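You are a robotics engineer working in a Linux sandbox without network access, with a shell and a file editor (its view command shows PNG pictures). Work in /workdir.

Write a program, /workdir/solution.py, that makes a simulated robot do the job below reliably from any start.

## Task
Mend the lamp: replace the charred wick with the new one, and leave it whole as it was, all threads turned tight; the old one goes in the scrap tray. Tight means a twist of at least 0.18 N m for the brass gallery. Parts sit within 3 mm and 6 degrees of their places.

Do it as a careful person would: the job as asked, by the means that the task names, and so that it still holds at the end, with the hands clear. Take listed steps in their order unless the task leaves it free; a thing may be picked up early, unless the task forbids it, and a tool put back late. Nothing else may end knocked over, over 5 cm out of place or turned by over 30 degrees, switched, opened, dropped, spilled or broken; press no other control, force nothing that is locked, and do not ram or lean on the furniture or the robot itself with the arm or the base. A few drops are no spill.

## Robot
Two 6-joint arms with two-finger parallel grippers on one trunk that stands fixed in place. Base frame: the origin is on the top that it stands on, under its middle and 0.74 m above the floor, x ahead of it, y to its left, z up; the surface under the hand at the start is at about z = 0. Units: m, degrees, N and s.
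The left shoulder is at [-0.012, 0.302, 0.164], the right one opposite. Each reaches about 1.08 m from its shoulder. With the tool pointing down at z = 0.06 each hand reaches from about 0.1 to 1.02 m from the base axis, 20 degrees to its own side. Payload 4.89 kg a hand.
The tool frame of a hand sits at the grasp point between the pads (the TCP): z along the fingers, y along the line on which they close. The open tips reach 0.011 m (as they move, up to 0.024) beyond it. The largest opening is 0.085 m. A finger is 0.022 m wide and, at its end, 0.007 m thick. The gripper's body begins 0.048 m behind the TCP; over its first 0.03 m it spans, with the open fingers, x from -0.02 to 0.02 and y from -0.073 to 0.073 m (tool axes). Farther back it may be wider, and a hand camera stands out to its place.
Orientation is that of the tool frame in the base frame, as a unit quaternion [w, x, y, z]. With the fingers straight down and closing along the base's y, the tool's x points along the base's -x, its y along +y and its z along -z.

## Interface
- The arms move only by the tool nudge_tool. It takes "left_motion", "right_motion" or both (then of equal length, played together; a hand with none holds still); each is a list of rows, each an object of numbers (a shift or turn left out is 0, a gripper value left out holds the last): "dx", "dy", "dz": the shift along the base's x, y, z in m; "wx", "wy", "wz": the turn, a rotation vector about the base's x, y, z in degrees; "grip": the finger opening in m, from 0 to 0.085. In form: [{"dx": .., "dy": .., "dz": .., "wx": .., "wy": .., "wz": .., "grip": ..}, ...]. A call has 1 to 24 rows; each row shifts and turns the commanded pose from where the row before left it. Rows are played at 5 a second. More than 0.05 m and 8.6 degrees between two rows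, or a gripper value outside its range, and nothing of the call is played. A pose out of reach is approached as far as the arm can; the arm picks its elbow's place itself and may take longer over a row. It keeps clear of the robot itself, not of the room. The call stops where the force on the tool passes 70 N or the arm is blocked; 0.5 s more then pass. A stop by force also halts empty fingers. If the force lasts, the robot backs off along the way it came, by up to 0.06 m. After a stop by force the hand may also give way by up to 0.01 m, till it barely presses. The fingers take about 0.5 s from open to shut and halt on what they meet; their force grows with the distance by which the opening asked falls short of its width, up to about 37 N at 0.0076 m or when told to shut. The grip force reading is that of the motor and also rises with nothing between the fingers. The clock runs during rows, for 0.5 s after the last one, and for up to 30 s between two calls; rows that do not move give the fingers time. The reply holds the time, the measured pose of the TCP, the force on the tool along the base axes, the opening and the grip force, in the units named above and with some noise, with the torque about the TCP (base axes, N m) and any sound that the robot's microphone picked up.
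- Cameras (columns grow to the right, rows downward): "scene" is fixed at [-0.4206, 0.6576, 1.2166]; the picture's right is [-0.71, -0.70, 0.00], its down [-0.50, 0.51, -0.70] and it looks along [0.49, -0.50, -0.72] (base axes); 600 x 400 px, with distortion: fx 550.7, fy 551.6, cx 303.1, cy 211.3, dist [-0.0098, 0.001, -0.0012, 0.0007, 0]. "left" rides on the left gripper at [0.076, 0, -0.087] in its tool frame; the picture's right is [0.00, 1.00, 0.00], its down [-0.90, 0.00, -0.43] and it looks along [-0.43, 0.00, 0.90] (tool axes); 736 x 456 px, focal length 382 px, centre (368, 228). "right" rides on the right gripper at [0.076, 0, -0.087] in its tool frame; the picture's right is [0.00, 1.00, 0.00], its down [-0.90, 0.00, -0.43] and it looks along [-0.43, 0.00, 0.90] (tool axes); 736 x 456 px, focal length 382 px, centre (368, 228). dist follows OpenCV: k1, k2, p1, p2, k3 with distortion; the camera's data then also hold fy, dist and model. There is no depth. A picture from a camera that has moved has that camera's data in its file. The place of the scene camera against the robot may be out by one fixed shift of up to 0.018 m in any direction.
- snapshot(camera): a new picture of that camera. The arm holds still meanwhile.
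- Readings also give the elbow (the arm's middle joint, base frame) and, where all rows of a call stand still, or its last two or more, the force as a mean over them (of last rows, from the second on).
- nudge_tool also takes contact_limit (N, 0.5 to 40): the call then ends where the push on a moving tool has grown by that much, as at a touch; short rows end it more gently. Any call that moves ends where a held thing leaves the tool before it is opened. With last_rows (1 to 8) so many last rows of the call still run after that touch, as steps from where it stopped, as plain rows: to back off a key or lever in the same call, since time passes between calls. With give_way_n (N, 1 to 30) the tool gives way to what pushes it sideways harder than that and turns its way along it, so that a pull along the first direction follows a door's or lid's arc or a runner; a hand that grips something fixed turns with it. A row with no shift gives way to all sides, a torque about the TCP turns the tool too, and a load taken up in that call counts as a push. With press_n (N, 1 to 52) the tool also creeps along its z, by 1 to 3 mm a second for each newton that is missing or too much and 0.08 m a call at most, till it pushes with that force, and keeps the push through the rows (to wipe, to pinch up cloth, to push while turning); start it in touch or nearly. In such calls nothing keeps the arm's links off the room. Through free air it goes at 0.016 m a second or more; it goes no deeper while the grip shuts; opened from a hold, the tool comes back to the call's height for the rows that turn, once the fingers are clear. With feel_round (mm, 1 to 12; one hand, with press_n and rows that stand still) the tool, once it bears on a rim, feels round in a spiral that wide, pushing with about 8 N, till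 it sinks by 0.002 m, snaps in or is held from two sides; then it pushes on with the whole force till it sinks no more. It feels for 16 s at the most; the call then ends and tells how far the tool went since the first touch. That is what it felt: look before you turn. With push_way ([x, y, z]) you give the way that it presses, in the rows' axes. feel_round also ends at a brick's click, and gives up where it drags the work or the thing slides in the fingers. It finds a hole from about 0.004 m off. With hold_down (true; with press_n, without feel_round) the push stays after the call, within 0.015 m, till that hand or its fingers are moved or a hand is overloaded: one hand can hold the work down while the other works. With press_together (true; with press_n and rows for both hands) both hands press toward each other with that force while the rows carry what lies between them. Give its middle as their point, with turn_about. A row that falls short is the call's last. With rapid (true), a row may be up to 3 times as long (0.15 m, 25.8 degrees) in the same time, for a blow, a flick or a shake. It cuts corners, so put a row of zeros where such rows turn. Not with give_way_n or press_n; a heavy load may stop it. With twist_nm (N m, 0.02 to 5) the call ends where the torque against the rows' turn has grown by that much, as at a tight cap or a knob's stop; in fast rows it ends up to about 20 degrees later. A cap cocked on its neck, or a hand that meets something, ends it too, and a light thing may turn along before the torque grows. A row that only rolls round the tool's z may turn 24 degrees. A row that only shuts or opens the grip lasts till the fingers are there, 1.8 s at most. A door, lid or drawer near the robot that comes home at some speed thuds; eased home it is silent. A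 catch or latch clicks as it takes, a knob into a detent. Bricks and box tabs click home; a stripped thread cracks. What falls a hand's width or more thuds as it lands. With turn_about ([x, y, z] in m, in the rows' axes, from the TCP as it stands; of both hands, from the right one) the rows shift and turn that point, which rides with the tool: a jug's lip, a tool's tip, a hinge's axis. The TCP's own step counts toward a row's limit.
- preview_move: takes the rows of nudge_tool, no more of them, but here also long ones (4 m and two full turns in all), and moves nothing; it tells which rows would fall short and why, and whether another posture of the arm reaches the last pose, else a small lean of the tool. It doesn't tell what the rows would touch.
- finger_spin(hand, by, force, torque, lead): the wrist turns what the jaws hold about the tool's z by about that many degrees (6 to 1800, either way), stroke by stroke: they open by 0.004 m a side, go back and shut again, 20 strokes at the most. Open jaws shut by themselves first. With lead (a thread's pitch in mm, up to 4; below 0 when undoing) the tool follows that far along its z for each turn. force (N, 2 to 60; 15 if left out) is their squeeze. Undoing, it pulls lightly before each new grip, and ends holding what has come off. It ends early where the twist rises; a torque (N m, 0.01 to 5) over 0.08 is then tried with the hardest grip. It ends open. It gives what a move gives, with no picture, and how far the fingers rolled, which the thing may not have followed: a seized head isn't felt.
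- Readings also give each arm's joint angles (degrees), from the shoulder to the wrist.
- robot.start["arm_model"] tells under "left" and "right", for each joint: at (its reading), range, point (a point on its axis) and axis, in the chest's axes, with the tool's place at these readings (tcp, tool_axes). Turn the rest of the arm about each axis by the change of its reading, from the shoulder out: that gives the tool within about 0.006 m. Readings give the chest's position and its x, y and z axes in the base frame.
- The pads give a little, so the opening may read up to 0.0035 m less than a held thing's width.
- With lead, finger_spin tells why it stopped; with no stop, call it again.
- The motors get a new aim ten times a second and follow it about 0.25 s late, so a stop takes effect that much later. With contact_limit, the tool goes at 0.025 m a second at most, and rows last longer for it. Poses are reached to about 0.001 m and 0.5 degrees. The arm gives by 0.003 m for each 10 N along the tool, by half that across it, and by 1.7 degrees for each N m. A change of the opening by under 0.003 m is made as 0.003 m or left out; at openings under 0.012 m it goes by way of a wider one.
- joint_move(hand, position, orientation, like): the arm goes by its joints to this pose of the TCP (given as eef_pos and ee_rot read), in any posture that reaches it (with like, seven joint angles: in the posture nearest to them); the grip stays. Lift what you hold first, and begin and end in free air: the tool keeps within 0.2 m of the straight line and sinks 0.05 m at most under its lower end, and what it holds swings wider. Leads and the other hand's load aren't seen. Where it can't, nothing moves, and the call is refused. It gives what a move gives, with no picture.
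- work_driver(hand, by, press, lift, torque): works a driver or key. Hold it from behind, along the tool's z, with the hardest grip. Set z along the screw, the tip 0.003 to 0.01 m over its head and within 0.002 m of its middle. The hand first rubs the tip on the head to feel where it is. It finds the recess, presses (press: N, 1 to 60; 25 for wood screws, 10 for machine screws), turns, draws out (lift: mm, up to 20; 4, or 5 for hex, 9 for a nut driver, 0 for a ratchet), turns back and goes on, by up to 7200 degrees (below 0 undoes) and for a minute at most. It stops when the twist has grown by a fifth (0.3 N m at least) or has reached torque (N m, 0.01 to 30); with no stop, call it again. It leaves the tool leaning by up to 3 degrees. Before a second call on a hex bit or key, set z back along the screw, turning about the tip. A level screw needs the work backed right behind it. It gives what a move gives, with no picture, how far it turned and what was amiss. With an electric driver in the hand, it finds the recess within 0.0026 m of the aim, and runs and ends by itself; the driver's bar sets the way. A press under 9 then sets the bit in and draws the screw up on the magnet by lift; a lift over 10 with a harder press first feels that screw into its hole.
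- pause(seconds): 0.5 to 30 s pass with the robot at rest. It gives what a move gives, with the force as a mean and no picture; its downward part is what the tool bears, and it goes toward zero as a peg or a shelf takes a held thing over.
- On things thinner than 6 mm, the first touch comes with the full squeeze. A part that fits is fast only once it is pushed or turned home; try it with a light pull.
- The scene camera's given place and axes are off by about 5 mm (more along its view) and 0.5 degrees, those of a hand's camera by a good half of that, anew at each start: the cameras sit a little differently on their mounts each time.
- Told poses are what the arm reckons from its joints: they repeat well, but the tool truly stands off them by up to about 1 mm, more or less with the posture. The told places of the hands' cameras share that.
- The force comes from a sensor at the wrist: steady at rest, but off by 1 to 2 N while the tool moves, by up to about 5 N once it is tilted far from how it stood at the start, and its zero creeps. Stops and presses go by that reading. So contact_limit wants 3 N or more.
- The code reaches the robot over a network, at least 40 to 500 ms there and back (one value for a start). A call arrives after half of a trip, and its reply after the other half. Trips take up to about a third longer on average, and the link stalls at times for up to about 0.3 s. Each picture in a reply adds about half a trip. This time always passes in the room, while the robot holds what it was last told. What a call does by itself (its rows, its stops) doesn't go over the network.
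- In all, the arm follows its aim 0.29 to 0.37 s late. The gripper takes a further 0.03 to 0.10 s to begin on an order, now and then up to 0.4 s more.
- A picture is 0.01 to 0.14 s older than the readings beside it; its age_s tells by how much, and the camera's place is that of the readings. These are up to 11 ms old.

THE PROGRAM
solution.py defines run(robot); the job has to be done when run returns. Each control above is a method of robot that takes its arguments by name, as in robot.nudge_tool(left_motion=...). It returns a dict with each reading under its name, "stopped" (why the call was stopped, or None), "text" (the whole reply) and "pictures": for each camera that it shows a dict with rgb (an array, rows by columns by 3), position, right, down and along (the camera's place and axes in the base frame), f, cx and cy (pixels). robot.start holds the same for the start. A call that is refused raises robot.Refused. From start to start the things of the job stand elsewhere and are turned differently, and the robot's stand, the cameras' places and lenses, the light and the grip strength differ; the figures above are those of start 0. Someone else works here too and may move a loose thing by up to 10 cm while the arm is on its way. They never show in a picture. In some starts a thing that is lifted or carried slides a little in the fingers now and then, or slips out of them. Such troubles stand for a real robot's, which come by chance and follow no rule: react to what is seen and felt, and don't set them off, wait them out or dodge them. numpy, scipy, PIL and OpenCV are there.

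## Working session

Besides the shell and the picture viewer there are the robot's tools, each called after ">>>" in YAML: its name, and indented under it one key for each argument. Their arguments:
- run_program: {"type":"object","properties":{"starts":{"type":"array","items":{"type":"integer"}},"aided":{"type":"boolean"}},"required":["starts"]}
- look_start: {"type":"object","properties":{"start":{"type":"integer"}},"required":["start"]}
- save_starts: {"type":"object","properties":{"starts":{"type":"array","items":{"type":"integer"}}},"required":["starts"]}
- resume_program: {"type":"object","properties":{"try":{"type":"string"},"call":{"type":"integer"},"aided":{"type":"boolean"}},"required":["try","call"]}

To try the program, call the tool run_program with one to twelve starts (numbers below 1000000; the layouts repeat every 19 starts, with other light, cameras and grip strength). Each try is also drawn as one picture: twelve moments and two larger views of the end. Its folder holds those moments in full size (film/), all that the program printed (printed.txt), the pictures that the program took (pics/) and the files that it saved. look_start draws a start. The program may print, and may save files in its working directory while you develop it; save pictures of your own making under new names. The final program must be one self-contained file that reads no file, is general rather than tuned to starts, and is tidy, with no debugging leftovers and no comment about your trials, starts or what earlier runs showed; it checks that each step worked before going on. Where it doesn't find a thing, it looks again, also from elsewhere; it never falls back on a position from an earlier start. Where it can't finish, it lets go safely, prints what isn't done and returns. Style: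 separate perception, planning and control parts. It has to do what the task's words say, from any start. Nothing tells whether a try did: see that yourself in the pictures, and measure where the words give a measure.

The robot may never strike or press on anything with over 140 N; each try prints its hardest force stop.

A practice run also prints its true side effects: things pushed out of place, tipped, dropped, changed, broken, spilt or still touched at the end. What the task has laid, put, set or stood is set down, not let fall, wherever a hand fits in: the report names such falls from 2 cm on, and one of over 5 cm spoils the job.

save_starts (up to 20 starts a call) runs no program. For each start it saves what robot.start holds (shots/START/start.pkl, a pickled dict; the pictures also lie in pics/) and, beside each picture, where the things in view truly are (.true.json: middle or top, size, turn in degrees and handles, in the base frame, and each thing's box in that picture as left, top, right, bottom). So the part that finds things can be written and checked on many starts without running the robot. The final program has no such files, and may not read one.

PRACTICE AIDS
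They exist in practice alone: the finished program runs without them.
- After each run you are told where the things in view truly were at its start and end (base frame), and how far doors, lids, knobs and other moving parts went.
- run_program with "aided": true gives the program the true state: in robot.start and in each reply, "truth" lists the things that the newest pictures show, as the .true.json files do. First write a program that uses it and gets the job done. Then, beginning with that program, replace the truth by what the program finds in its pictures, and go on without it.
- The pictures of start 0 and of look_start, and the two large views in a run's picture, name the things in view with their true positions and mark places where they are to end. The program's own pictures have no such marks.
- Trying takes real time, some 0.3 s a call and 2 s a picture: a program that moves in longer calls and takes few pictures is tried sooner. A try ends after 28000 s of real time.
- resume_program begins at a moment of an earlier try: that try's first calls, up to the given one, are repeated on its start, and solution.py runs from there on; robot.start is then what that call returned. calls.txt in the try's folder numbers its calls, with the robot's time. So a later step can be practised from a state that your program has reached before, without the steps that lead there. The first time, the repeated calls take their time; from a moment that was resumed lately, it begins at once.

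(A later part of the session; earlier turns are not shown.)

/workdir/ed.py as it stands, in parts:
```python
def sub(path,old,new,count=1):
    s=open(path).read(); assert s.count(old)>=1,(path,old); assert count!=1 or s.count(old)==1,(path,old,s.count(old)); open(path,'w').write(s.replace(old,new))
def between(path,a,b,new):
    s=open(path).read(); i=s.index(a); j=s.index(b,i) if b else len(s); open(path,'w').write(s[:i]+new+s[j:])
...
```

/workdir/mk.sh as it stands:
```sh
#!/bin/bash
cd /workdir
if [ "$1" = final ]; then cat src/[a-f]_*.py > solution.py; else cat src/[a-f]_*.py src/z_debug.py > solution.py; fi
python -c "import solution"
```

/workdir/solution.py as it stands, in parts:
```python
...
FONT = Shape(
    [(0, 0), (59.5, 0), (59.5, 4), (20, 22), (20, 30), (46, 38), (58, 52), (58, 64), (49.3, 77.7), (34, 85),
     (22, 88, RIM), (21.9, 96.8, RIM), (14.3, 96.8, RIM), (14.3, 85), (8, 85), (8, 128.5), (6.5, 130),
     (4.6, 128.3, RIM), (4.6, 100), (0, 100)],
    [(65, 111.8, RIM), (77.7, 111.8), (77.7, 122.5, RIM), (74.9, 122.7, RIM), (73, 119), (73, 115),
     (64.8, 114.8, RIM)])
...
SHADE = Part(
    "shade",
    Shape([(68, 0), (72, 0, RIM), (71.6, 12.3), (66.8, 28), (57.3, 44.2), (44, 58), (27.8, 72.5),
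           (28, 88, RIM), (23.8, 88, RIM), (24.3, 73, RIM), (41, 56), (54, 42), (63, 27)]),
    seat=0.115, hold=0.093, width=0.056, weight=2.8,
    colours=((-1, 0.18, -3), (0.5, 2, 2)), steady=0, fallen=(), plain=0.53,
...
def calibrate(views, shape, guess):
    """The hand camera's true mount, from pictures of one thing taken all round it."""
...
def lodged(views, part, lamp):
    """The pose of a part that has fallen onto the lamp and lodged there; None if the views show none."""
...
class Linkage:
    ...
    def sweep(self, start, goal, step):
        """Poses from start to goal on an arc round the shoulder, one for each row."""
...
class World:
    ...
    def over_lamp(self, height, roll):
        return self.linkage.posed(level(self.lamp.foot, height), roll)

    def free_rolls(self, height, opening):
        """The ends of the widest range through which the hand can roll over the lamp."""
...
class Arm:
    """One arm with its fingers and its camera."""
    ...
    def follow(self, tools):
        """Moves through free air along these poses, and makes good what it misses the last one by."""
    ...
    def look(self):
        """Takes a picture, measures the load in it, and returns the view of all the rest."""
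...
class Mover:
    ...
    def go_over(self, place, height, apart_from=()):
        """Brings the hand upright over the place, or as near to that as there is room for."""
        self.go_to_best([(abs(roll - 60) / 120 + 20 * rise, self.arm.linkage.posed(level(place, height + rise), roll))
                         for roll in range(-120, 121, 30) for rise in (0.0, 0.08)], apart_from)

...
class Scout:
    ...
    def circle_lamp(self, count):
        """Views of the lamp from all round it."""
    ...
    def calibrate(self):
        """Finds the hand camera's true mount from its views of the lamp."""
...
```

```bash
cd /workdir; cat src/e_ctrl.py
```

```text
# ---------------------------------------------------------------------------
# Control
# ---------------------------------------------------------------------------

class Arm:
    """One arm with its fingers and its camera."""
    STILL = np.zeros(6)
    WIDE = 0.085

    def __init__(self, robot, side):
        self.robot, self.side, self.reply = robot, side, robot.start
        self.linkage = Linkage(robot.start, side)
        self.aim = self.tool  # the commanded pose, round which the measured one scatters
        self.mount, self.table_colour = np.zeros(6), None
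        self.load = None

    def reading(self, name):
        return np.array(self.reply[f"{self.side}_{name}"], float)

    @property
    def tool(self):
        return Tool(self.reading("eef_pos"), Rotation.from_quat(np.roll(self.reading("ee_rot"), -1)).as_matrix())

    @property
    def opening(self):
        return float(self.reading("opening"))

    @property
    def carried(self):
        """The pose of the load in the base frame."""
        return self.tool.to_base(self.load.pose)

    @property
    def roll(self):
        return self.linkage.roll(self.tool)

    @property
    def torque(self):
        """The twist on the hand about the upright, anticlockwise from above."""
        return float(self.reading("ft_torque")[2])

    def _call(self, control, **arguments):
        try:
            return getattr(self.robot, control)(**arguments)
        except self.robot.Refused as refusal:
            raise Trouble(f"the robot refused a call ({refusal})") from refusal

    def _motion(self, rows):
        keys = ("dx", "dy", "dz", "wx", "wy", "wz")
        return {f"{self.side}_motion": [dict(zip(keys, map(float, row))) for row in rows]}

    def _rows(self, tools):
        return [difference(a, b) for a, b in zip([self.aim] + tools, tools)]

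    def play(self, rows, **options):
        """Plays rows of shifts and turns; returns whether they were stopped on the way."""
        rows = np.array(rows)
        rows[:, :3] = np.diff(rows[:, :3].cumsum(axis=0).round(4), axis=0, prepend=0)  # whole tenths of a millimetre
        for first in range(0, len(rows), 24):
            self.reply = self._call("nudge_tool", **self._motion(rows[first:first + 24]), **options)
            for row in rows[first:first + 24]:
                self.aim = Tool(self.aim.position + row[:3], turn(row[3:]) @ self.aim.rotation)
            stopped = self.reply["stopped"] or ""
            astray = "press_n" not in options and np.linalg.norm(self.aim.position - self.tool.position) > 0.012
            if stopped or astray:
                self.aim = self.tool
            if self.load and ("left the tool" in stopped or self.opening < self.load.width - 0.005):
                name, self.load = self.load.part.name, None
                raise Trouble(f"the {name} slipped out of the fingers")
            if stopped:
                return True
            if astray:
                raise Trouble(f"the {self.side} hand did not get where it was sent")
        return False

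    def can_follow(self, route, ends):
        sample = route[::-(1 + len(route) // 18)][::-1] + ends
        return "fall short" not in self._call("preview_move", **self._motion(self._rows(sample)))["text"]

    def follow(self, tools):
        """Moves through free air along these poses, and makes good what it misses the last one by."""
        for _ in range(3):
            if self.play(self._rows(tools) + [self.STILL]):
                break
            miss = difference(self.aim, self.tool)
            if np.linalg.norm(miss[:3]) < 0.0018 and np.linalg.norm(miss[3:]) < 1.5:
                self.aim = Tool(self.aim.position + 0.2 * miss[:3], turn(0.2 * miss[3:]) @ self.aim.rotation)
                return
            self.aim = self.tool
            tools = straight(self.aim, tools[-1], 0.01)
        raise Trouble(f"the {self.side} hand was held up on its way")

    def move(self, goal, step=0.025):
        self.follow(straight(self.aim, goal, step))

    def slide(self, shift, step, limit=None):
        """Shifts the hand in a straight line; with a limit in newtons, returns whether it met that force."""
        start, way, count = self.aim, unit(shift), int(np.linalg.norm(shift) / step) + 1
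        met = self.play([np.r_[shift / count, 0, 0, 0]] * count, **({} if limit is None else {"contact_limit": limit}))
        if met and "row's line" in self.reply["stopped"]:
            self.aim = start.shifted(way * (way @ (self.tool.position - start.position)))
        return met

    def draw_back(self):
        """Takes the hand back along its fingers, or upwards where the arm cannot do that."""
        ways = [-self.aim.rotation[:, 2], UP] + [unit(UP + heading(azimuth)) for azimuth in range(0, 360, 90)]
        for way in ways:
            if self.can_follow(straight(self.aim, self.aim.shifted(0.06 * way), 0.02), []):
                self.slide(0.06 * way, 0.005, 8.0)
                return
        raise Blocked("the hand cannot be drawn back")

    def twist(self, degrees, step, **options):
        """Rolls the hand about its fingers, anticlockwise from above; returns how far, and if it was stopped."""
        count, before = int(np.ceil(abs(degrees) / step)) or 1, self.roll
        rows = [np.r_[0, 0, 0, -self.aim.rotation[:, 2] * degrees / count]] * count
        met = self.play([self.STILL] * (3 if "press_n" in options else 0) + rows, **options)
        self.aim = Tool(level(self.aim.position, self.tool.position[2]), self.aim.rotation)
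        return abs(self.roll - before), met

    def open_to(self, opening):
        self.reply = self._call("nudge_tool", **{f"{self.side}_motion": [{"grip": float(min(opening, self.WIDE))}]})

    def grip(self, part, pose):
        """Shuts the fingers on the part that stands in this pose."""
        width = part.width_in(pose)
        self.open_to(width - 0.01 if width > 0.022 else 0.0)
        if abs(self.opening - width) > 0.0045:
            raise Trouble(f"the fingers did not shut on the {part.name}")
        held = self.tool.to_tool(pose)
        self.load = Load(part, Pose(held.foot * [1, 0, 1], unit(held.axis * [1, 0, 1])), self.opening)

    def let_go(self):
        self.load = None
        self.open_to(self.opening + 0.014)

    def look(self):
        """Takes a picture, measures the load in it, and returns the view of all the rest."""
        picture = self._call("snapshot", camera=self.side)["pictures"][self.side]
        view = View(picture, self.mount, self.table_colour)
        self.table_colour = view.table_colour
        bodies = finger_screens(self.tool, self.opening)
        if self.load:
            shape, between_pads = self.load.part.shape, view.behind(pad_screens(self.tool, self.opening))
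            pose, share = in_fingers(between_pads, self.tool, shape, self.load.pose)
            if share > 0.3:
                self.load.pose = pose
            bodies.append(shape.hull(self.carried))
        return view.behind(bodies)


class Mover:
    """Brings the working hand about without touching anything."""

    def __init__(self, arm, other, world):
        self.arm, self.other, self.world = arm, other, world

    def rest_other(self):
        """Folds the other arm upright and turns its bulk away from the work."""
        other, linkage = self.other, self.other.linkage
        rest = linkage.posed(level(linkage.shoulder, 0.68) + 0.26 * heading(130), -30.0)
        other.follow(linkage.sweep(other.aim, rest, 0.045))
        self.world.other_arm = linkage.spheres(rest, Arm.WIDE)

    def _way(self, ends, opening):
        """Poses that lead to the first of the ends, if the arm can follow them and go on through the rest."""
        arm, way = self.arm, difference(self.arm.aim, ends[0])
        if np.linalg.norm(way[:2]) < 0.02 and np.linalg.norm(way[3:]) < 20:
            route, room = straight(arm.aim, ends[0], 0.025), np.inf
        else:
            route, room = self.world.route(arm.aim, ends[0], opening, arm.load, 0.03 if arm.load else 0.045)
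        return route if room > 0 and arm.can_follow(route, ends[1:]) else None

    def travel(self, goal):
        route = self._way([goal], self.arm.opening)
        if route is None:
            raise Blocked("there is no clear way for the hand")
        self.arm.follow(route)

    def choose(self, options, approach, opening, apart_from=()):
        """The cheapest of the (cost, tool) options that the arm can reach, with a little to spare."""
        options = self.world.roomy(options, approach, opening, self.arm.load, apart_from)
        for _ in range(min(len(options), 50)):
            tool = options.pop(np.argmin([cost for cost, _ in options]))[1]
            if self._way(approach(tool) + [tool.shifted(-0.012 * UP)], opening):
                return tool
            options = [(cost + likeness(tool, other), other) for cost, other in options]
        raise Blocked("the hand cannot get there")

    def go_to_best(self, options, apart_from=()):
        self.travel(self.choose(options, arriving, self.arm.opening, apart_from))

    def go_over(self, place, height, apart_from=()):
        """Brings the hand upright over the place, or as near to that as there is room for."""
        self.go_to_best([(abs(roll - 60) / 120 + 20 * rise, self.arm.linkage.posed(level(place, height + rise), roll))
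                         for roll in range(-120, 121, 30) for rise in (0.0, 0.08)], apart_from)

    def withdraw(self):
        """Takes the hand up and away from the things."""
        self.go_over(self.arm.linkage.shoulder + 0.34 * heading(35), 0.42)
```

```bash
cd /workdir; sed -n 1,260p src/f_job.py
```

```text
# ---------------------------------------------------------------------------
# The job
# ---------------------------------------------------------------------------

class Scout:
    """Finds things with the hands' cameras and keeps the world up to date."""
    OUTLOOKS = (("right", (0.36, -0.30, 0.42), 90), ("left", (0.33, 0.10, 0.44), -75),
                ("left", (0.22, 0.10, 0.44), 30), ("left", (0.42, 0.50, 0.50), 90),
                ("right", (0.33, -0.20, 0.42), -90), ("right", (0.22, 0.02, 0.42), -90))
    QUARTERS = ((0.2, -0.05), (0.1, 0.15), (0.3, 0.2), (0.48, 0.0), (0.45, -0.3), (0.25, -0.3), (0.35, -0.55),
                (0.12, -0.2), (0.02, 0.16), (0.2, 0.36))

    def __init__(self, mover):
        self.mover, self.arm, self.world = mover, mover.arm, mover.world
        self.doubt = MOUNT_DOUBT
        self.twist = 0  # after a search in vain, the next one looks from other sides

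    def survey(self):
        """Looks over the table from both hands and notes where everything is."""
        world, views = self.world, []
        for side, position, azimuth in self.OUTLOOKS:
            arm = self.arm if side == "right" else self.mover.other
            arm.follow(arm.linkage.sweep(arm.aim, Tool(np.array(position), facing(azimuth)), 0.045))
            views.append(arm.look())
        self.mover.rest_other()
        world.table = TableMap(views)
        x = world.table.points[..., 0]
        leaflet, clear = world.table.find_rectangle(LEAFLET_SIZE, range(-135, -44, 2), (x > 0.2) & (x < 0.55), True)
        world.leaflet = leaflet if clear > 1.0 else None
        if not any(self.find_lamp(view) for view in views):
            self.search("lamp", self.find_lamp)
        if not self.find_tray(*views):
            self.search("scrap tray", self.find_tray)
        if not self.find_loose(NEW_WICK, views):
            self.search(NEW_WICK.name, lambda view: self.find_loose(NEW_WICK, [view]))

    def circle_lamp(self, count):
        """Views of the lamp from all round it."""
        arm, world, views = self.arm, self.world, []
        self.mover.go_over(world.lamp.foot, 0.36, (FONT,))
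        for k, roll in enumerate(np.linspace(*world.free_rolls(0.29, Arm.WIDE)[::-1], count)):
            arm.follow(arm.linkage.sweep(arm.aim, world.over_lamp(0.36 if k % 2 else 0.29, roll), 0.04))
            views.append(arm.look())
        return views

    def calibrate(self):
        """Finds the hand camera's true mount from its views of the lamp."""
        for _ in range(3):
            self.look_at_lamp(0.36)
            mount, lamp, share = calibrate(self.circle_lamp(7), self.world.lamp_shape, self.world.lamp)
            if share > 0.48:
                self.arm.mount, self.world.lamp, self.doubt = mount, lamp, 0.0
                return
        raise Trouble("the hand's camera could not be checked against the lamp")

    def search(self, name, find, *likely):
        """Looks from all round the likely places, and then over the whole table, till find takes a view."""
        places = [(place, 0.2, self.twist + azimuth) for place in likely for azimuth in (0, 120, 240)]
        places += [(place, 0.32, self.twist + azimuth) for azimuth in (-90, 90) for place in self.QUARTERS]
        for place, height, azimuth in places:
            options = [(abs(swing) / 45 + 15 * rise + 25 * back,
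                        Tool(level(place, height + rise) + back * heading(azimuth + swing), facing(azimuth + swing)))
                       for swing in (0, -45, 45) for rise in (0.0, 0.06, 0.12) for back in (0.0, 0.08, 0.16)]
            try:
                self.mover.go_to_best(options)
            except Blocked:
                continue
            if find(self.arm.look()):
                return
        self.twist += 70
        raise Trouble(f"the {name} is not to be found")

    def find_lamp(self, view):
        """Notes the lamp's place if the view shows it."""
        world = self.world
        areas = [(place, 0.06) for place in sightings(view, SHADE) if SHADE in world.fitted]
        if world.lamp is not None:
            areas = [(world.lamp.foot, 0.025)] + areas + [(world.lamp.foot, 0.15)]
        for place, radius in areas:
            pose, share = upright(view, world.lamp_shape, place, radius, self.doubt)
            if share > 0.42:
                world.lamp = standing(level(pose.foot))
                return True
        return False

    def find_tray(self, *views):
        """Notes the tray's place if the views show it."""
        world, rims = self.world, TableMap(views, TRAY_HEIGHT)
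        taken = [world.lamp.foot, np.zeros(3), self.arm.linkage.shoulder, self.mover.other.linkage.shoulder]
        taken += [world.loose[SHADE].foot] if SHADE in world.loose else []
        allowed = np.all([np.linalg.norm(rims.points - level(place), axis=2) > 0.1 for place in taken], axis=0)
        tray, clear = rims.find_rectangle(TRAY_SIZE, range(0, 180, 4), allowed)
        if clear > 1.3:
            world.tray = tray
        return clear > 1.3

    def find_loose(self, part, views, near=None):
        """Notes the part's pose if the views show it standing or lying on the table."""
        world = self.world
        fits = [(merit, pose) for view in views
                for merit, pose in loose_fits(view.behind(world.bodies(part)), part, near, world.tray)
                if world.gaps(np.r_[pose.at(part.shape.height / 2), 0][None], (part,))[0] > 0.005]
        if fits:
            world.loose[part] = max(fits, key=lambda fit: fit[0])[1]
        return bool(fits)

    def find_lodged(self, part):
        """Notes the part's pose if it has lodged on the lamp."""
        pose = lodged(self.circle_lamp(3), part, self.world.lamp)
        if pose is not None:
            self.world.loose[part] = pose
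        return pose is not None

    def locate(self, part):
        """Looks for a part that is not where it was: back in the lamp, below the hand, or anywhere."""
        world, near = self.world, self.arm.tool.position
        tall = part in (SHADE, CHIMNEY)  # on the lamp, such a part may stand askew and be in the way of a search
        over_seat = not tall and np.linalg.norm((near - world.lamp.foot)[:2]) < 0.05

        def find(view):
            if over_seat and in_lamp(view, part, world.lamp):
                world.fitted.append(part)
                return True
            return self.find_loose(part, [view], near)

        world.forget(part)
        if world.clearance([self.arm.tool], Arm.WIDE) > 0.005:
            self.arm.open_to(Arm.WIDE)
        if find(self.arm.look()) or (tall and self.find_lodged(part)):
            return
        try:
            self.search(part.name, find, near, world.tray.middle)
        except Trouble:
            if not self.find_lodged(part):
                raise

    def is_in_place(self, part):
        """Whether a new picture agrees with where the loose part is thought to be; notes its exact pose."""
        world, known = self.world, self.world.loose[part]
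        if world.is_lodged(part):  # it has just been seen from all round
            return True
        view = self.arm.look()
        fit = recognise(view if tilt_of(known.axis) < 30 else view.into_tray(world.tray), part, [known], 0.012)
        if fit is None:
            return world.is_behind_lamp(part, view.eye)
        world.loose[part] = fit[0]
        return np.linalg.norm(fit[0].foot - known.foot) < 0.008

    def look_at_lamp(self, height):
        """Goes over the lamp and notes its exact place, following it if it has been moved."""
        world = self.world
        for _ in range(4):
            before = world.lamp
            self.mover.go_over(before.foot, height, (FONT,))
            view = self.arm.look()
            if not self.find_lamp(view):
                self.search("lamp", self.find_lamp, before.foot)
            elif np.linalg.norm(world.lamp.foot - before.foot) < 0.008:
                return view
        raise Trouble("the lamp's place is not certain")

    def look_past_shade(self, height):
        """Goes over the lamp with the shade, which hides it from there, after a look from beside."""
        arm, world, before = self.arm, self.world, self.world.lamp
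        places = [(level(before.foot, height) + 0.2 * heading(azimuth + side) + 0.06 * heading(azimuth), azimuth)
                  for azimuth in range(0, 360, 30) for side in (-90, 90)]
        self.mover.go_to_best([(np.linalg.norm(place - arm.aim.position), Tool(place, facing(azimuth)))
                               for place, azimuth in places])
        if not self.find_lamp(arm.look()):
            self.search("lamp", self.find_lamp, before.foot)
        if np.linalg.norm(world.lamp.foot - before.foot) < 0.003:
            world.lamp = before
        self.mover.go_over(world.lamp.foot, height, (FONT,))
        arm.look()

    def look_at_top(self):
        """The pose of the lamp's topmost part, or None if it is gone."""
        world, part = self.world, self.world.fitted[-1]
        self.arm.open_to(Arm.WIDE)
        view = self.look_at_lamp(max(part.seat + part.hold + 0.06, world.lamp_shape.height + 0.04))
        return in_lamp(view, part, world.lamp)

    def look_at_tray(self):
        """Goes over the tray and notes its exact place, following it if it has been moved."""
        world = self.world
        for _ in range(4):
            before = world.tray
            self.mover.go_over(before.middle, 0.27)
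            if not self.find_tray(self.arm.look()):
                self.search("scrap tray", self.find_tray, before.middle)
            elif np.linalg.norm(world.tray.middle - before.middle) < 0.02:
                return
        raise Trouble("the scrap tray's place is not certain")


class Mender:
    """Does the job with the right hand; the left one only helps to look."""
    ATTEMPTS = 8
    ASKEW = 6.0              # a part that leans more in the fingers is taken anew before it is fitted
    TIGHT, FIRM = 0.22, 0.28  # twists on the gallery in N m: enough, and aimed for

    def __init__(self, robot):
        self.arm = Arm(robot, "right")
        self.world = World(self.arm.linkage)
        self.mover = Mover(self.arm, Arm(robot, "left"), self.world)
        self.scout = Scout(self.mover)
        self.failed_grasps = []
        self.steps = [(f"take off the {part.name}", part, self.park) for part in (SHADE, CHIMNEY, THIMBLE, GALLERY)]
        self.steps += [("put the charred wick in the scrap tray", OLD_WICK, self.scrap)]
        self.steps += [(f"fit the {part.name}", part, self.fit)
                       for part in (NEW_WICK, GALLERY, THIMBLE, CHIMNEY, SHADE)]

    def mend(self):
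        self.scout.survey()
        self.scout.calibrate()
        while self.steps:
            self.carry(*self.steps[0][1:])
            del self.steps[0]
        self.review()
        self.mover.withdraw()

    def review(self):
        """Makes sure that the charred wick is still in the tray."""
        self.scout.look_at_tray()
        if not self.scout.is_in_place(OLD_WICK):
            self.scout.locate(OLD_WICK)
        if not self.world.tray.contains(self.world.loose[OLD_WICK].at(SLEEVE.height / 2)):
            self.carry(OLD_WICK, self.scrap)

    def give_up(self, reason):
        """Sets down what is held, takes the hand away and tells what is left."""
        print(f"Stopped: {reason}.")
        for step in (self.back_off, self.set_aside, self.mover.withdraw):
            try:
                step()
            except Trouble as trouble:
                print(f"While clearing up: {trouble}.")
        print("Not done: " + ("; ".join(step[0] for step in self.steps) or "the last look over the work") + ".")

    def carry(self, part, put, may_clear=True):
        """Takes the part from wherever it is and puts it where it belongs, trying again after trouble."""
        blocked = False
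        for attempt in range(self.ATTEMPTS):
            try:
                if attempt:
                    self.back_off()
                if blocked and may_clear and part in self.world.loose:
                    self.make_room(part)
                if self.arm.load is None:
                    self.take(part)
                put(part)
                return
            except Trouble as trouble:
                print(f"Setback: {trouble}.")
                blocked = isinstance(trouble, Blocked)
        raise Trouble(f"there were too many setbacks with the {part.name}")

    def make_room(self, part):
```

```bash
cd /workdir; sed -n 261,520p src/f_job.py; cat src/z_debug.py
```

```text
        """Frees a loose part that the hand cannot get at: pushes it into the open, or moves its neighbour away."""
        try:
            self.push_aside(part)
        except Blocked:
            for neighbour in self.world.neighbours(part)[:1]:
                self.carry(neighbour, self.park, may_clear=False)
        finally:
            self.world.forget(part)

    def push_aside(self, part):
        arm = self.arm
        start = self.mover.choose(self.world.pushes(part), pushing, 0.0, (part,))
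        arm.open_to(0.0)
        self.mover.travel(start.backed(0.15))
        arm.move(start.backed(0.05))
        if not arm.slide(0.05 * start.rotation[:, 2], 0.005, 4.0):
            arm.slide(0.06 * start.rotation[:, 1], 0.004, 4.0)
        arm.draw_back()

    def back_off(self):
        """Draws the hand back from where a step failed; only a load that is free comes along."""
        arm = self.arm
        if arm.load is None or arm.load.part in self.world.fitted:
            arm.let_go()
        if self.world.clearance([arm.tool], arm.opening, arm.load) < 0.04 or arm.tool.position[2] < 0.15:
            arm.draw_back()

    def set_aside(self):
        if self.arm.load:
            self.park(self.arm.load.part)

    # Taking

    def take(self, part):
        if part not in self.world.fitted and part not in self.world.loose:
            self.scout.locate(part)
        if part in self.world.fitted:
            self.take_from_lamp(part)
        else:
            self.take_loose(part)

    def close_in(self, part, pose, grasp):
        """Lowers the open fingers round the part and grips it."""
        arm = self.arm
        arm.open_to(part.width + 0.02)
        way = max(0.05, (grasp.position - arm.aim.position) @ grasp.rotation[:, 2])
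        arm.move(grasp.backed(way))
        met = arm.slide(way * grasp.rotation[:, 2], 0.005, 5.0)
        if met and np.linalg.norm(arm.tool.position - grasp.position) > 0.003:
            raise Trouble(f"the fingers met something beside the {part.name}")
        arm.grip(part, pose)

    def take_from_lamp(self, part):
        arm, world = self.arm, self.world
        pose = self.scout.look_at_top()
        if pose is None:
            world.forget(part)
            self.scout.find_lodged(part)
            raise Trouble(f"the {part.name} does not show in its seat")
        if world.is_seated(part, pose):
            pose = standing(level(world.lamp.foot, part.seat))
        if part is GALLERY and pose.foot[2] < GALLERY.seat + THREAD_RISE + 0.003:
            self.unscrew(pose.foot[2] - GALLERY.seat)
        else:
            self.close_in(part, pose, grasp_of(part, pose, bearing(arm.aim.rotation[:, 0])))
        self.lift_out(part)

    def lift_out(self, part):
        """Draws the load up till it is clear of the lamp; leaves it there if it sticks."""
        arm, world, start = self.arm, self.world, self.arm.tool
        world.forget(part)
        if arm.slide((world.lamp_shape.height + 0.004 - arm.carried.foot[2]) * UP, 0.005, part.weight + 3.5):
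            world.fitted.append(part)
            arm.slide(min(start.position[2] - arm.tool.position[2], -0.001) * UP, 0.002, 12.0)
            raise Trouble(f"the {part.name} does not come off")
        arm.slide(0.016 * UP, 0.008)

    def take_loose(self, part):
        arm, world = self.arm, self.world
        for _ in range(4):
            pose = world.loose[part]
            floor = floor_under(pose.at(part.shape.height / 2), world.tray)[2]
            options = [(cost + 2 * sum(likeness(tool, other) for other in self.failed_grasps), tool)
                       for cost, tool in grasps(part, pose, floor)]
            grasp = self.mover.choose(options, entering, part.width + 0.02, (part,))
            arm.open_to(part.width + 0.02)
            self.mover.travel(grasp.backed(0.15))
            if self.scout.is_in_place(part):
                arm.move(grasp.following(pose, world.loose[part]).backed(0.06))
                if self.scout.is_in_place(part):
                    break
                arm.move(grasp.backed(0.15))
            self.scout.locate(part)
        else:
            raise Trouble(f"the {part.name}'s place is not certain")
        grasp = grasp.following(pose, world.loose[part])
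        way = UP if world.is_lodged(part) else -grasp.rotation[:, 2]
        self.failed_grasps.append(grasp)
        self.close_in(part, world.loose.pop(part), grasp)
        self.failed_grasps.clear()
        if arm.slide(0.03 * way, 0.005, part.weight + 6.0):
            arm.let_go()
            raise Trouble(f"the {part.name} is caught on something")
        arm.move(grasp.shifted(0.12 * way))

    # Putting

    def set_down(self, part, options):
        """Lowers the load at the best of the (cost, tool) options till it rests there, and lets go."""
        arm, world = self.arm, self.world
        setting = self.mover.choose(options, lowering, part.width + 0.014)
        pose = setting.to_base(arm.load.pose)
        place = level(pose.at(part.shape.height / 2))
        self.mover.travel(lowering(setting)[0])
        view = arm.look()
        if not world.tray.contains(place) and not world.table.still_bare(view, place, part.shape.radius + 0.02):
            raise Trouble(f"the place meant for the {part.name} is taken")
        arm.move(arm.load.setting(pose, setting.rotation).shifted(0.02 * UP))
        if not arm.slide(-0.028 * UP, 0.002, 3.0) or abs(arm.carried.foot[2] - pose.foot[2]) > 0.008:
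            raise Trouble(f"the {part.name} did not come to rest")
        world.loose[part] = pose if tilt_of(pose.axis) > 30 else standing(floor_under(pose.foot, world.tray))
        arm.let_go()
        arm.draw_back()
        if not self.scout.is_in_place(part):
            self.scout.locate(part)

    def park(self, part):
        """Puts the load on a free spot of the table."""
        self.set_down(part, [(0.2 * k + cost, tool) for k, spot in enumerate(self.world.free_spots(part))
                             for cost, tool in self.world.settings(self.arm.load, spot, 15)])

    def scrap(self, part):
        """Puts the load into the tray, near its middle."""
        world = self.world
        self.scout.look_at_tray()
        spots = [world.tray.point(*offset) for offset in product((0, -0.03, 0.03), (0, -0.016, 0.016))]
        self.set_down(part, [(cost + 30 * np.linalg.norm(spot - world.tray.middle), tool) for spot in spots
                             for cost, tool in world.settings(self.arm.load, level(spot, TRAY_FLOOR), 45)])
        if not world.tray.contains(world.loose[part].at(part.shape.height / 2)):
            raise Trouble(f"the {part.name} is not in the tray")

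    def straighten(self, part):
        """Sets the load down and takes it anew till it sits straight in the fingers."""
        for _ in range(6):
            if self.arm.load.lean > self.ASKEW:
                self.park(part)
                self.take(part)

    def fit(self, part):
        """Puts the load into its seat in the lamp, and looks whether it sits right."""
        arm, world = self.arm, self.world
        self.straighten(part)
        if not any(self.insert(part, 0.00045 * np.sqrt(k) * heading(137.5 * k)) for k in range(12)):
            self.park(part)
            self.scout.look_at_lamp(world.lamp_shape.height + 0.06)
            raise Trouble(f"the {part.name} does not go into its seat")
        world.fitted.append(part)
        if part is GALLERY:
            self.screw_tight()
        arm.let_go()
        arm.slide(0.06 * UP, 0.01)
        pose = self.scout.look_at_top()
        if pose is None or not world.is_seated(part, pose):
            raise Trouble(f"the {part.name} does not sit right")

    def insert(self, part, offset):
        """Lowers the load onto the lamp, off its axis by offset; draws it up again unless it goes right in."""
        arm, world, top = self.arm, self.world, self.world.lamp_shape.height
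        look = self.scout.look_past_shade if part is SHADE else self.scout.look_at_lamp
        look(top + 0.027 + arm.load.pose.foot[2])
        if arm.load.lean > self.ASKEW:
            raise Trouble(f"the {part.name} sits askew in the fingers")
        seat = part.seat + (THREAD_RISE if part is GALLERY else 0.0)
        arm.move(arm.load.setting(standing(level(world.lamp.foot + offset, top + 0.008)), arm.aim.rotation))
        met = arm.slide((seat - 0.005 - arm.carried.foot[2]) * UP, 0.003, 3.5)
        if met and arm.carried.foot[2] >= seat + 0.003:
            arm.look()  # the load may have slid down in the fingers
        if met and arm.carried.foot[2] < seat + 0.003:
            return True
        self.lift_out(part)
        return False

    # The gallery's thread

    def grip_gallery(self, undone, roll):
        """Takes a new grip on the gallery, which is turned out of its thread by undone."""
        arm = self.arm
        pose = standing(level(self.world.lamp.foot, GALLERY.seat + THREAD_RISE * np.clip(undone / THREAD_TURN, 0, 1)))
        grasp, holding = self.world.over_lamp(pose.foot[2] + GALLERY.hold, roll), arm.load is not None
        if holding:
            arm.let_go()
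        arm.twist(roll - arm.linkage.roll(arm.aim), 18.0)
        if holding:
            arm.move(grasp)
            arm.grip(GALLERY, pose)
        else:
            self.close_in(GALLERY, pose, grasp)

    def firm_push(self):
        """A push that keeps the lamp from turning along, and that the grip can bear."""
        return float(np.clip(0.45 * self.arm.reading("grip_force"), 8.0, 15.0))

    def unscrew(self, rise):
        """Turns the gallery, which stands this high over its seat, out of its thread and keeps hold of it."""
        arm = self.arm
        low, high = self.world.free_rolls(GALLERY.seat + GALLERY.hold, GALLERY.width + 0.02)
        undone = max(rise - 0.001, 0.0) / THREAD_RISE * THREAD_TURN
        if rise < THREAD_RISE / 2:
            self.grip_gallery(undone, low)
            undone += arm.twist(40, 3.0, press_n=self.firm_push())[0]
            if abs(arm.torque) > self.TIGHT:
                raise Trouble("the gallery does not come loose")
        else:  # on the very start of its thread it jams, unless it is first turned in a little
            self.grip_gallery(undone, low + 45)
            undone -= arm.twist(-45, 7.5, press_n=5.0)[0]
        for _ in range(16):
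            undone += arm.twist(high - arm.roll, 18.0, press_n=5.0)[0]
            if undone > THREAD_TURN + 60:
                return
            self.grip_gallery(undone, low)
        raise Trouble("the gallery does not turn")

    def screw_tight(self):
        """Spins the gallery down its thread, then turns it on in small steps till it is tight."""
        arm = self.arm
        low, high = self.world.free_rolls(GALLERY.seat + GALLERY.hold, GALLERY.width + 0.02)
        undone, met, twists = THREAD_TURN, False, [0.0]
        while undone > 80 and not met:
            self.grip_gallery(undone, high)
            far, met = arm.twist(-min(high - low, undone - 70), 14.5, press_n=8.0, twist_nm=0.15)
            undone -= max(far, 5.0)
        self.grip_gallery(undone, high)
        while twists[-1] < self.FIRM and min(twists[-4:]) < self.TIGHT:
            if undone < -400:
                raise Trouble("the gallery does not come tight")
            if arm.roll < low + 4:
                self.grip_gallery(undone, high)
            arm.twist(-4, 4.0, press_n=self.firm_push())
            undone -= 4
            twists.append(arm.torque)


def run(robot):
    mender = Mender(robot)
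    try:
        mender.mend()
    except Trouble as trouble:
        mender.give_up(trouble)
    else:
        print("The lamp is mended, and the charred wick is in the scrap tray.")

# ---- development only
import pickle, traceback, time as _time
np.set_printoptions(suppress=True,precision=2,linewidth=200)
class Spy:
    def __init__(s,robot):
        s.r=robot; s.start=robot.start; s.Refused=robot.Refused; s.log=[]; s.n=0; s.T={}; s.rel={}; s.last=robot.start; s.m=None; s.events=[]; s.troubles=[]
        s.note(robot.start,'start')
    def note(s,r,name):
        if 'right_eef_pos' in r: s.last=r
        tcp=np.array(s.last['right_eef_pos']); q=s.last['right_ee_rot']; R=Rotation.from_quat(list(q[1:])+[q[0]]).as_matrix()
        for t in r.get('truth') or []:
            if 'centre' not in t: continue
            n=t['name']; c=np.array(t['centre']); old=s.T.get(n); s.T[n]=t
            held=s.m and s.m.arm.load and s.m.arm.load.part.name.split()[-1] in n and (('wick' not in n) or s.m.arm.load.part.name==n)
            if held:
                rel=(c-tcp)@R
                if n in s.rel and (np.linalg.norm(rel-s.rel[n][0])>0.002 or abs(t['tilt']-s.rel[n][1])>2):
                    s.ev('SLIDE %s %s -> %s tilt %s at %s'%(n,s.rel[n][0]*1000,rel*1000,t['tilt'],tcp)); del s.rel[n]
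                s.rel.setdefault(n,(rel,t['tilt']))
            else:
                if old and (np.linalg.norm(c-old['centre'])>0.003 or abs(t['tilt']-old['tilt'])>3):
                    s.ev('MOVE %s %s -> %s tilt %s yaw %s->%s tcp %s'%(n,old['centre'],t['centre'],t['tilt'],old['yaw'],t['yaw'],tcp))
                s.rel.pop(n,None)
    def ev(s,x):
        x='#%d t=%.0f %s'%(s.n,s.last['time_s'],x); s.events.append(x); print('EVENT',x)
    def __getattr__(s,name):
        def call(**kw):
            r=getattr(s.r,name)(**kw); s.n+=1
            k={a:b for a,b in r.items() if a!='pictures'}
            if r.get('pictures'): k['pictures']={c:{a:b for a,b in p.items() if a!='rgb'} for c,p in r['pictures'].items()}
            s.log.append((name,kw,k)); s.note(r,name)
            if name=='nudge_tool' and 'right_motion' in kw:
                m=kw['right_motion']; tot=[sum(x.get(a,0) for x in m) for a in('dx','dy','dz','wz')]
                print('   #%d t=%.0f n=%d d=%s %s-> %s F %s Tz %s op %s %s %s %s'%(s.n,r['time_s'],len(m),np.array(tot)*[1000,1000,1000,1],{a:b for a,b in kw.items() if a!='right_motion'} or m[0].get('grip',''),np.array(r['right_eef_pos'])*1000,r['right_contact_force'],r['right_ft_torque'][2],r['right_opening'],r['right_grip_force'],(r['stopped'] or '')[:90],[ (a,r[a]) for a in r if 'sound' in a or 'reach' in a or 'heard' in a] or ''))
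            if name=='preview_move': print('   #%d preview'%s.n,r['text'][:150])
            return r
        return call
def _trace(cls,name,show=None):
    f=getattr(cls,name)
    def g(self,*a,**k):
        if not show: print('>>',name,*[getattr(x,'name',getattr(x,'__name__','')) for x in a])
        r=f(self,*a,**k)
        if show: show(self,r,*a)
        return r
    setattr(cls,name,g)
for _n in ('take','park','scrap','fit','back_off','make_room','review','give_up','unscrew','screw_tight'): _trace(Mender,_n)
for _n in ('survey','calibrate','locate','search'): _trace(Scout,_n)
_last={}
def _cand(*a,**k):
    r=_cand0(*a,**k); _last['q']=[round(float(f[1]),2) for f in r]; return r
_cand0=candidates; candidates=_cand
_trace(Scout,'find_lamp',lambda s,r,*a:print('  lamp',r,s.world.lamp and s.world.lamp.foot*1000,_last.get('q')))
_trace(Scout,'find_tray',lambda s,r,*a:print('  tray',r,s.world.tray))
_trace(Scout,'find_loose',lambda s,r,p,*a:print('  found',p.name,r,r and (s.world.loose[p].foot*1000,s.world.loose[p].axis)))
_trace(Scout,'find_lodged',lambda s,r,p:print('  lodged',p.name,r,r and (s.world.loose[p].foot*1000,s.world.loose[p].axis)))
_trace(Scout,'is_in_place',lambda s,r,p:print('  inplace',p.name,r,s.world.loose[p].foot*1000,s.world.loose[p].axis,_last.get('q')))
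_trace(Mover,'choose',lambda s,r,*a:print('  chose',r.position*1000,'roll %.0f lean %.0f'%(s.arm.linkage.roll(r),tilt_of(-r.rotation[:,2]))))
_trace(Mender,'insert',lambda s,r,p,o:print('  INSERT',p.name,r,'%.1f'%((s.arm.carried.foot[2]-p.seat)*1000)) or r or _spy[-1].troubles.append('stuck '+p.name))
_if=in_fingers
def in_fingers(*a):
    r=_if(*a); print('  held',r[0].foot*1000,np.degrees(r[0].axis[:2]),'q %.2f'%r[1]); return r
_il=in_lamp
def in_lamp(v,p,l):
    r=_il(v,p,l); print('  top',p.name,r and ((r.foot-level(l.foot,p.seat))*1000,'%.1f'%tilt_of(r.axis))); return r
_cal=calibrate
def calibrate(*a):
    r=_cal(*a); print('  calib %.2f'%r[2]); return r
_ti=Trouble.__init__; _spy=[]
def _t2(self,*a):
    _ti(self,*a); print('TROUBLE',*a)
    if _spy: _spy[-1].troubles.append('#%d %s'%(_spy[-1].n,a[0]))
Trouble.__init__=_t2
_run=run
def run(robot):
    spy=Spy(robot); _spy.append(spy); init=Mender.__init__
    def i2(self,r): init(self,r); spy.m=self
    Mender.__init__=i2; t=_time.process_time()
    try: _run(spy)
    except Exception as e: spy.troubles.append(repr(e)); traceback.print_exc(file=__import__('sys').stdout)
    finally:
        pickle.dump(({a:b for a,b in robot.start.items() if a!='pictures'},spy.log),open('log.pkl','wb'))
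        print('mount',spy.m.arm.mount*([1000]*3+[1]*3),'cpu %.0f'%(_time.process_time()-t)); print(' '*2700); print('EVENTS',len(spy.events),'TROUBLES',spy.troubles)
```

```bash
cd /workdir; cat overlamp2.py; echo ------; cat drop.py; echo ------; cat t29.py; echo -----; cat t30.py; echo ----; cat dev_core.py; cat ed.py
```

```text
_rng=np.random.default_rng()
def dropover(self,part):
    arm,world=self.arm,self.world
    off=_rng.uniform(0,OFF); az=_rng.uniform(0,360); t=_rng.uniform(0,6)
    arm.move(Tool(arm.aim.position+off*heading(az),turn(t*heading(_rng.uniform(0,360)))@arm.aim.rotation))
    arm.load=None; arm.open_to(arm.opening+0.006); arm._call('pause',seconds=2.0); r=arm._call('snapshot',camera='right')
    t=[t for t in r['truth'] if 'centre' in t and part.name.split()[-1] in t['name'] and ('wick' not in part.name or t['name']==part.name)]
    c=t and np.array(t[0]['centre'])-world.lamp.foot
    _spy[-1].troubles.append('off %.0f -> '%(off*1000)+('r %.0f z %.0f tilt %d'%(1000*np.hypot(*c[:2]),1000*c[2],t[0]['tilt']) if t else 'unseen'))
    print('>> DROP',part.name,_spy[-1].troubles[-1])
    if not CYCLES: arm.open_to(0.085); self.scout.circle_lamp(3)
Mender.dropover=dropover
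_init=Mender.__init__
def init(self,r):
    _init(self,r); S=lambda p,f:(p.name,p,f)
    k=[s[1] for s in self.steps].index(PART)
    self.steps=self.steps[:k]+([S(PART,self.dropover),S(PART,self.fit)]*CYCLES or [S(PART,self.dropover)])
Mender.__init__=init
Mender.review=lambda self:None
Mender.ATTEMPTS=3
------

_rng=np.random.default_rng(); _drop={'on':None}
_play=Arm.play
def play(self,rows,**o):
    d=_drop['on']
    if d and self.load and self.load.part is d[0] and self.load.part not in _spy[-1].m.world.fitted and self.carried.foot[2]>0.015:
        rows=np.array(rows); far=np.linalg.norm(rows[:,:3],axis=1).cumsum()
        if far[-1]>d[1]:
            k=int(np.searchsorted(far,d[1])); _drop['on']=None
            if k>18: _play(self,rows[:k-8],**o); rows=rows[k-8:]; k=8
            m=self._motion(rows[:k+4]); m['right_motion'][k]['grip']=min(0.085,self.opening+0.03); name=self.load.part.name; self.load=None
            p=self.aim.position+rows[:max(k-1,0),:3].sum(0)
            self.reply=self._call('nudge_tool',**m); self.aim=self.tool; print('>> DROP',name,'at',p*1000)
            raise Trouble('DROPPED '+name)
        d[1]-=far[-1]
    return _play(self,rows,**o)
Arm.play=play
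_carry=Mender.carry
_plan={(p,f) for p in DROPS for f in [_rng.choice(['park','fit']) if p not in(NEW_WICK,OLD_WICK) else 'fit' if p is NEW_WICK else 'scrap']}
def carry(self,part,put,may_clear=True):
    name=[n for n in ('park','fit','scrap') if getattr(self,n)==put][0]
    if (part,name) in _plan and may_clear:
        _plan.remove((part,name)); _drop['on']=[part,_rng.uniform(0.02,0.42) if _rng.random()>0.25 else _rng.uniform(0.0,0.04)]
    _carry(self,part,put,may_clear)
Mender.carry=carry
------
from dev_core import *
def lodged2(views, part, lamp):
    shape, shifts = part.shape, 0.002 * np.array(list(product(range(-2, 3), repeat=3)))
    guesses = [shape.resting(level(lamp.foot + radius * heading(azimuth), height), tilt, azimuth)
               for radius, height, tilt in part.perches for azimuth in range(0, 360, 8)]
    scores = np.array([sum(edge_scores(view, shape, guess, shifts) for view in views) for guess in guesses])
    fits = [adjust(shape, views, Pose(guesses[k].foot + shifts[scores[k].argmax()], guesses[k].axis), FREE_SLACK)
            for k in np.argsort(-scores.max(axis=1))[:8]]
    return sorted(fits,key=lambda f:-f[1])
def test(run,part,name,ks):
    V=views('runs/'+run); lamp=standing(nums([l for l in open('runs/'+run+'/printed.txt') if l.startswith('  lamp True')][2])[:3]/1000)
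    ks=ks or sorted(V)[-3:]; vs=[V[k][0]() for k in ks]; S=V[ks[-1]][2].get(name); t=time.process_time()
    F=lodged2(vs,part,lamp)
    print(run,part.name,ks,'t %.0f'%(time.process_time()-t),'true',S and (S['centre'],S['tilt']),' | '.join('q%.2f t%.1f d%.1f hue %s'%(q,tilt_of(p.axis),1000*np.linalg.norm(p.at(part.shape.height/2)-S['centre']) if S else -1,[int(has_hue(v,part,p)) for v in vs]) for p,q in F[:3]))
if __name__=='__main__':
    for s in (222,225,226,227): test('047_start%d'%s,CHIMNEY,'glass chimney',None)
    for s in (222,225,226): test('047_start%d'%s,SHADE,'green shade',None)
    test('045_start231',SHADE,'green shade',[47,60,65]); test('046_start222',SHADE,'green shade',[50,64,72]); test('046_start223',SHADE,'green shade',[50,59,68])
    for r in ('037_start210','037_start211','037_start215','037_start217'):
        V=views('runs/'+r); lamp=standing(nums([l for l in open('runs/'+r+'/printed.txt') if l.startswith('  lamp True')][2])[:3]/1000)
        ks=[k for k in sorted(V) if k>200 and np.linalg.norm((rtool(V[k][1]).position-lamp.foot)[:2])<0.01 and rtool(V[k][1]).position[2]>0.28][1:4]
        test(r,CHIMNEY,'glass chimney',ks); test(r,GALLERY,'brass gallery',ks)
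-----
from t29 import *
V=views('runs/048_start223'); lamp=standing((0.15,0.1,0))
ks=[k for k in sorted(V) if k>45 and np.linalg.norm((rtool(V[k][1]).position-lamp.foot)[:2])<0.01][:4]; print(ks,[rtool(V[k][1]).position[2] for k in ks])
test('048_start223',SHADE,'green shade',ks[1:4])
cv2.imwrite('viz/a.png',np.hstack([V[k][0]().rgb[:,150:600,::-1] for k in ks[1:4]]))
----
import sys,glob,time,os
from devlib import *
exec(''.join(open(f).read() for f in sorted(glob.glob('/workdir/src/[a-d]_*.py'))))
np.set_printoptions(suppress=True,precision=2,linewidth=200)
PARTS={'shade':SHADE,'chimney':CHIMNEY,'thimble':THIMBLE,'gallery':GALLERY,'charred wick':OLD_WICK,'new wick':NEW_WICK}
def rtool(r,s='right'):
    q=r[s+'_ee_rot']; return Tool(np.array(r[s+'_eef_pos']),Rotation.from_quat(list(q[1:])+[q[0]]).as_matrix())
def dtool(d,s='right'): return rtool(d['read'],s)
def mkview(path,s='right',mount=np.zeros(6),tc=None):
    p,d=load(path); return View(p,mount,tc).behind(finger_screens(dtool(d,s),d['read'][s+'_opening'])),d
def tr(d,name):
    t=[t for t in d['truth'] if t['name']==name and 'centre' in t]
    return np.array([t[0]['centre'][0],t[0]['centre'][1],t[0]['foot_top_z'][0]]) if t else None
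def shots(run):
    """call number -> (side, picture, reply)"""
    start,log=pickle.load(open(run+'/log.pkl','rb'))[:2]
    files=[f for f in sorted(glob.glob(run+'/pics/*.png'),key=lambda f:int(os.path.basename(f).split('_')[0])) if '/000_' not in f]
    snaps=[]; last=start
    for i,(n,kw,r) in enumerate(log):
        if 'right_eef_pos' in r: last=r
        if n=='snapshot': snaps.append((i+1,kw,{**last,**r}))
    out={}
    for f,(i,kw,r) in zip(files[-len(snaps):],snaps):
        s=kw['camera']; p=dict(r['pictures'][s]); p['rgb']=cv2.imread(f)[:,:,::-1].copy(); out[i]=(s,p,r)
    return out
def draw(view,shape,pose,zoom=4,pad=12,box=None):
    pts,n=view.outline(shape,pose,2.0)
    px=view.project(pose.foot+pts@tipped(pose.axis).T)
    im=np.ascontiguousarray(view.rgb[:,:,::-1]).copy(); im[view.open==0,0]+=40
    im=cv2.resize(im,None,fx=zoom,fy=zoom,interpolation=cv2.INTER_CUBIC)
    im=(255*(im/255.)**0.75).astype(np.uint8)
    for q in (px+0.5)*zoom-0.5: cv2.circle(im,(int(round(q[0])),int(round(q[1]))),1,(0,0,255),-1)
    lo=np.maximum(((px.min(0)-pad)*zoom).astype(int),0); hi=((px.max(0)+pad)*zoom).astype(int)
    if box: lo,hi=np.array(box[:2])*zoom,np.array(box[2:])*zoom
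    return im[lo[1]:hi[1],lo[0]:hi[0]]
import re
def nums(s): return np.array([float(x) for x in re.findall(r'-?\d+\.?\d*',s)])
def mount_of(run): return nums([l for l in open(run+'/printed.txt') if l.startswith('mount')][0])[:6]/([1000]*3+[1]*3)
TN={'new wick':NEW_WICK,'charred wick':OLD_WICK,'brass gallery':GALLERY,'perforated thimble':THIMBLE,'glass chimney':CHIMNEY,'green shade':SHADE}
def views(run):
    """call -> (view, reply, truth) for the right hand"""
    S=shots(run); m=mount_of(run); tc=None; out={}
    for k in sorted(S):
        s,p,r=S[k]
        if s!='right': continue
        if tc is None: tc=View(p).table_colour
        out[k]=((lambda p=p,r=r,tc=tc:View(p,m,tc).behind(finger_screens(rtool(r),r['right_opening']))),r,{t['name']:t for t in (r.get('truth') or []) if 'centre' in t})
    return out
def sub(path,old,new,count=1):
    s=open(path).read(); assert s.count(old)>=1,(path,old); assert count!=1 or s.count(old)==1,(path,old,s.count(old)); open(path,'w').write(s.replace(old,new))
def between(path,a,b,new):
    s=open(path).read(); i=s.index(a); j=s.index(b,i) if b else len(s); open(path,'w').write(s[:i]+new+s[j:])
A,B,C,D,E_,F,Z=('src/a_head.py','src/b_things.py','src/c_percep.py','src/d_plan.py','src/e_ctrl.py','src/f_job.py','src/z_debug.py')
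```

```bash
cd /workdir; cat > /tmp/e.py <<'EOF'
from ed import *
between(F,'    def circle_lamp(self, count):','    def calibrate(self):','''    def circle_lamp(self, count, low=0.29):
        """Views of the lamp from all round it, by turns from the height low and from above that."""
        arm, world, views = self.arm, self.world, []
        self.mover.go_over(world.lamp.foot, low + 0.07, (FONT,))
        for k, roll in enumerate(np.linspace(*world.free_rolls(low, Arm.WIDE)[::-1], count)):
            arm.follow(arm.linkage.sweep(arm.aim, world.over_lamp(low + 0.07 * (k % 2), roll), 0.04))
            views.append(arm.look())
        return views

''')
sub(F,"pose = lodged(self.circle_lamp(3), part, self.world.lamp)","pose = lodged(self.circle_lamp(3, 0.35 if part is SHADE else 0.29), part, self.world.lamp)")
EOF
python /tmp/e.py; ./mk.sh; echo 'PART,CYCLES,OFF=SHADE,2,0.02' >> solution.py; cat overlamp2.py >> solution.py
```

```text
(no output)
```

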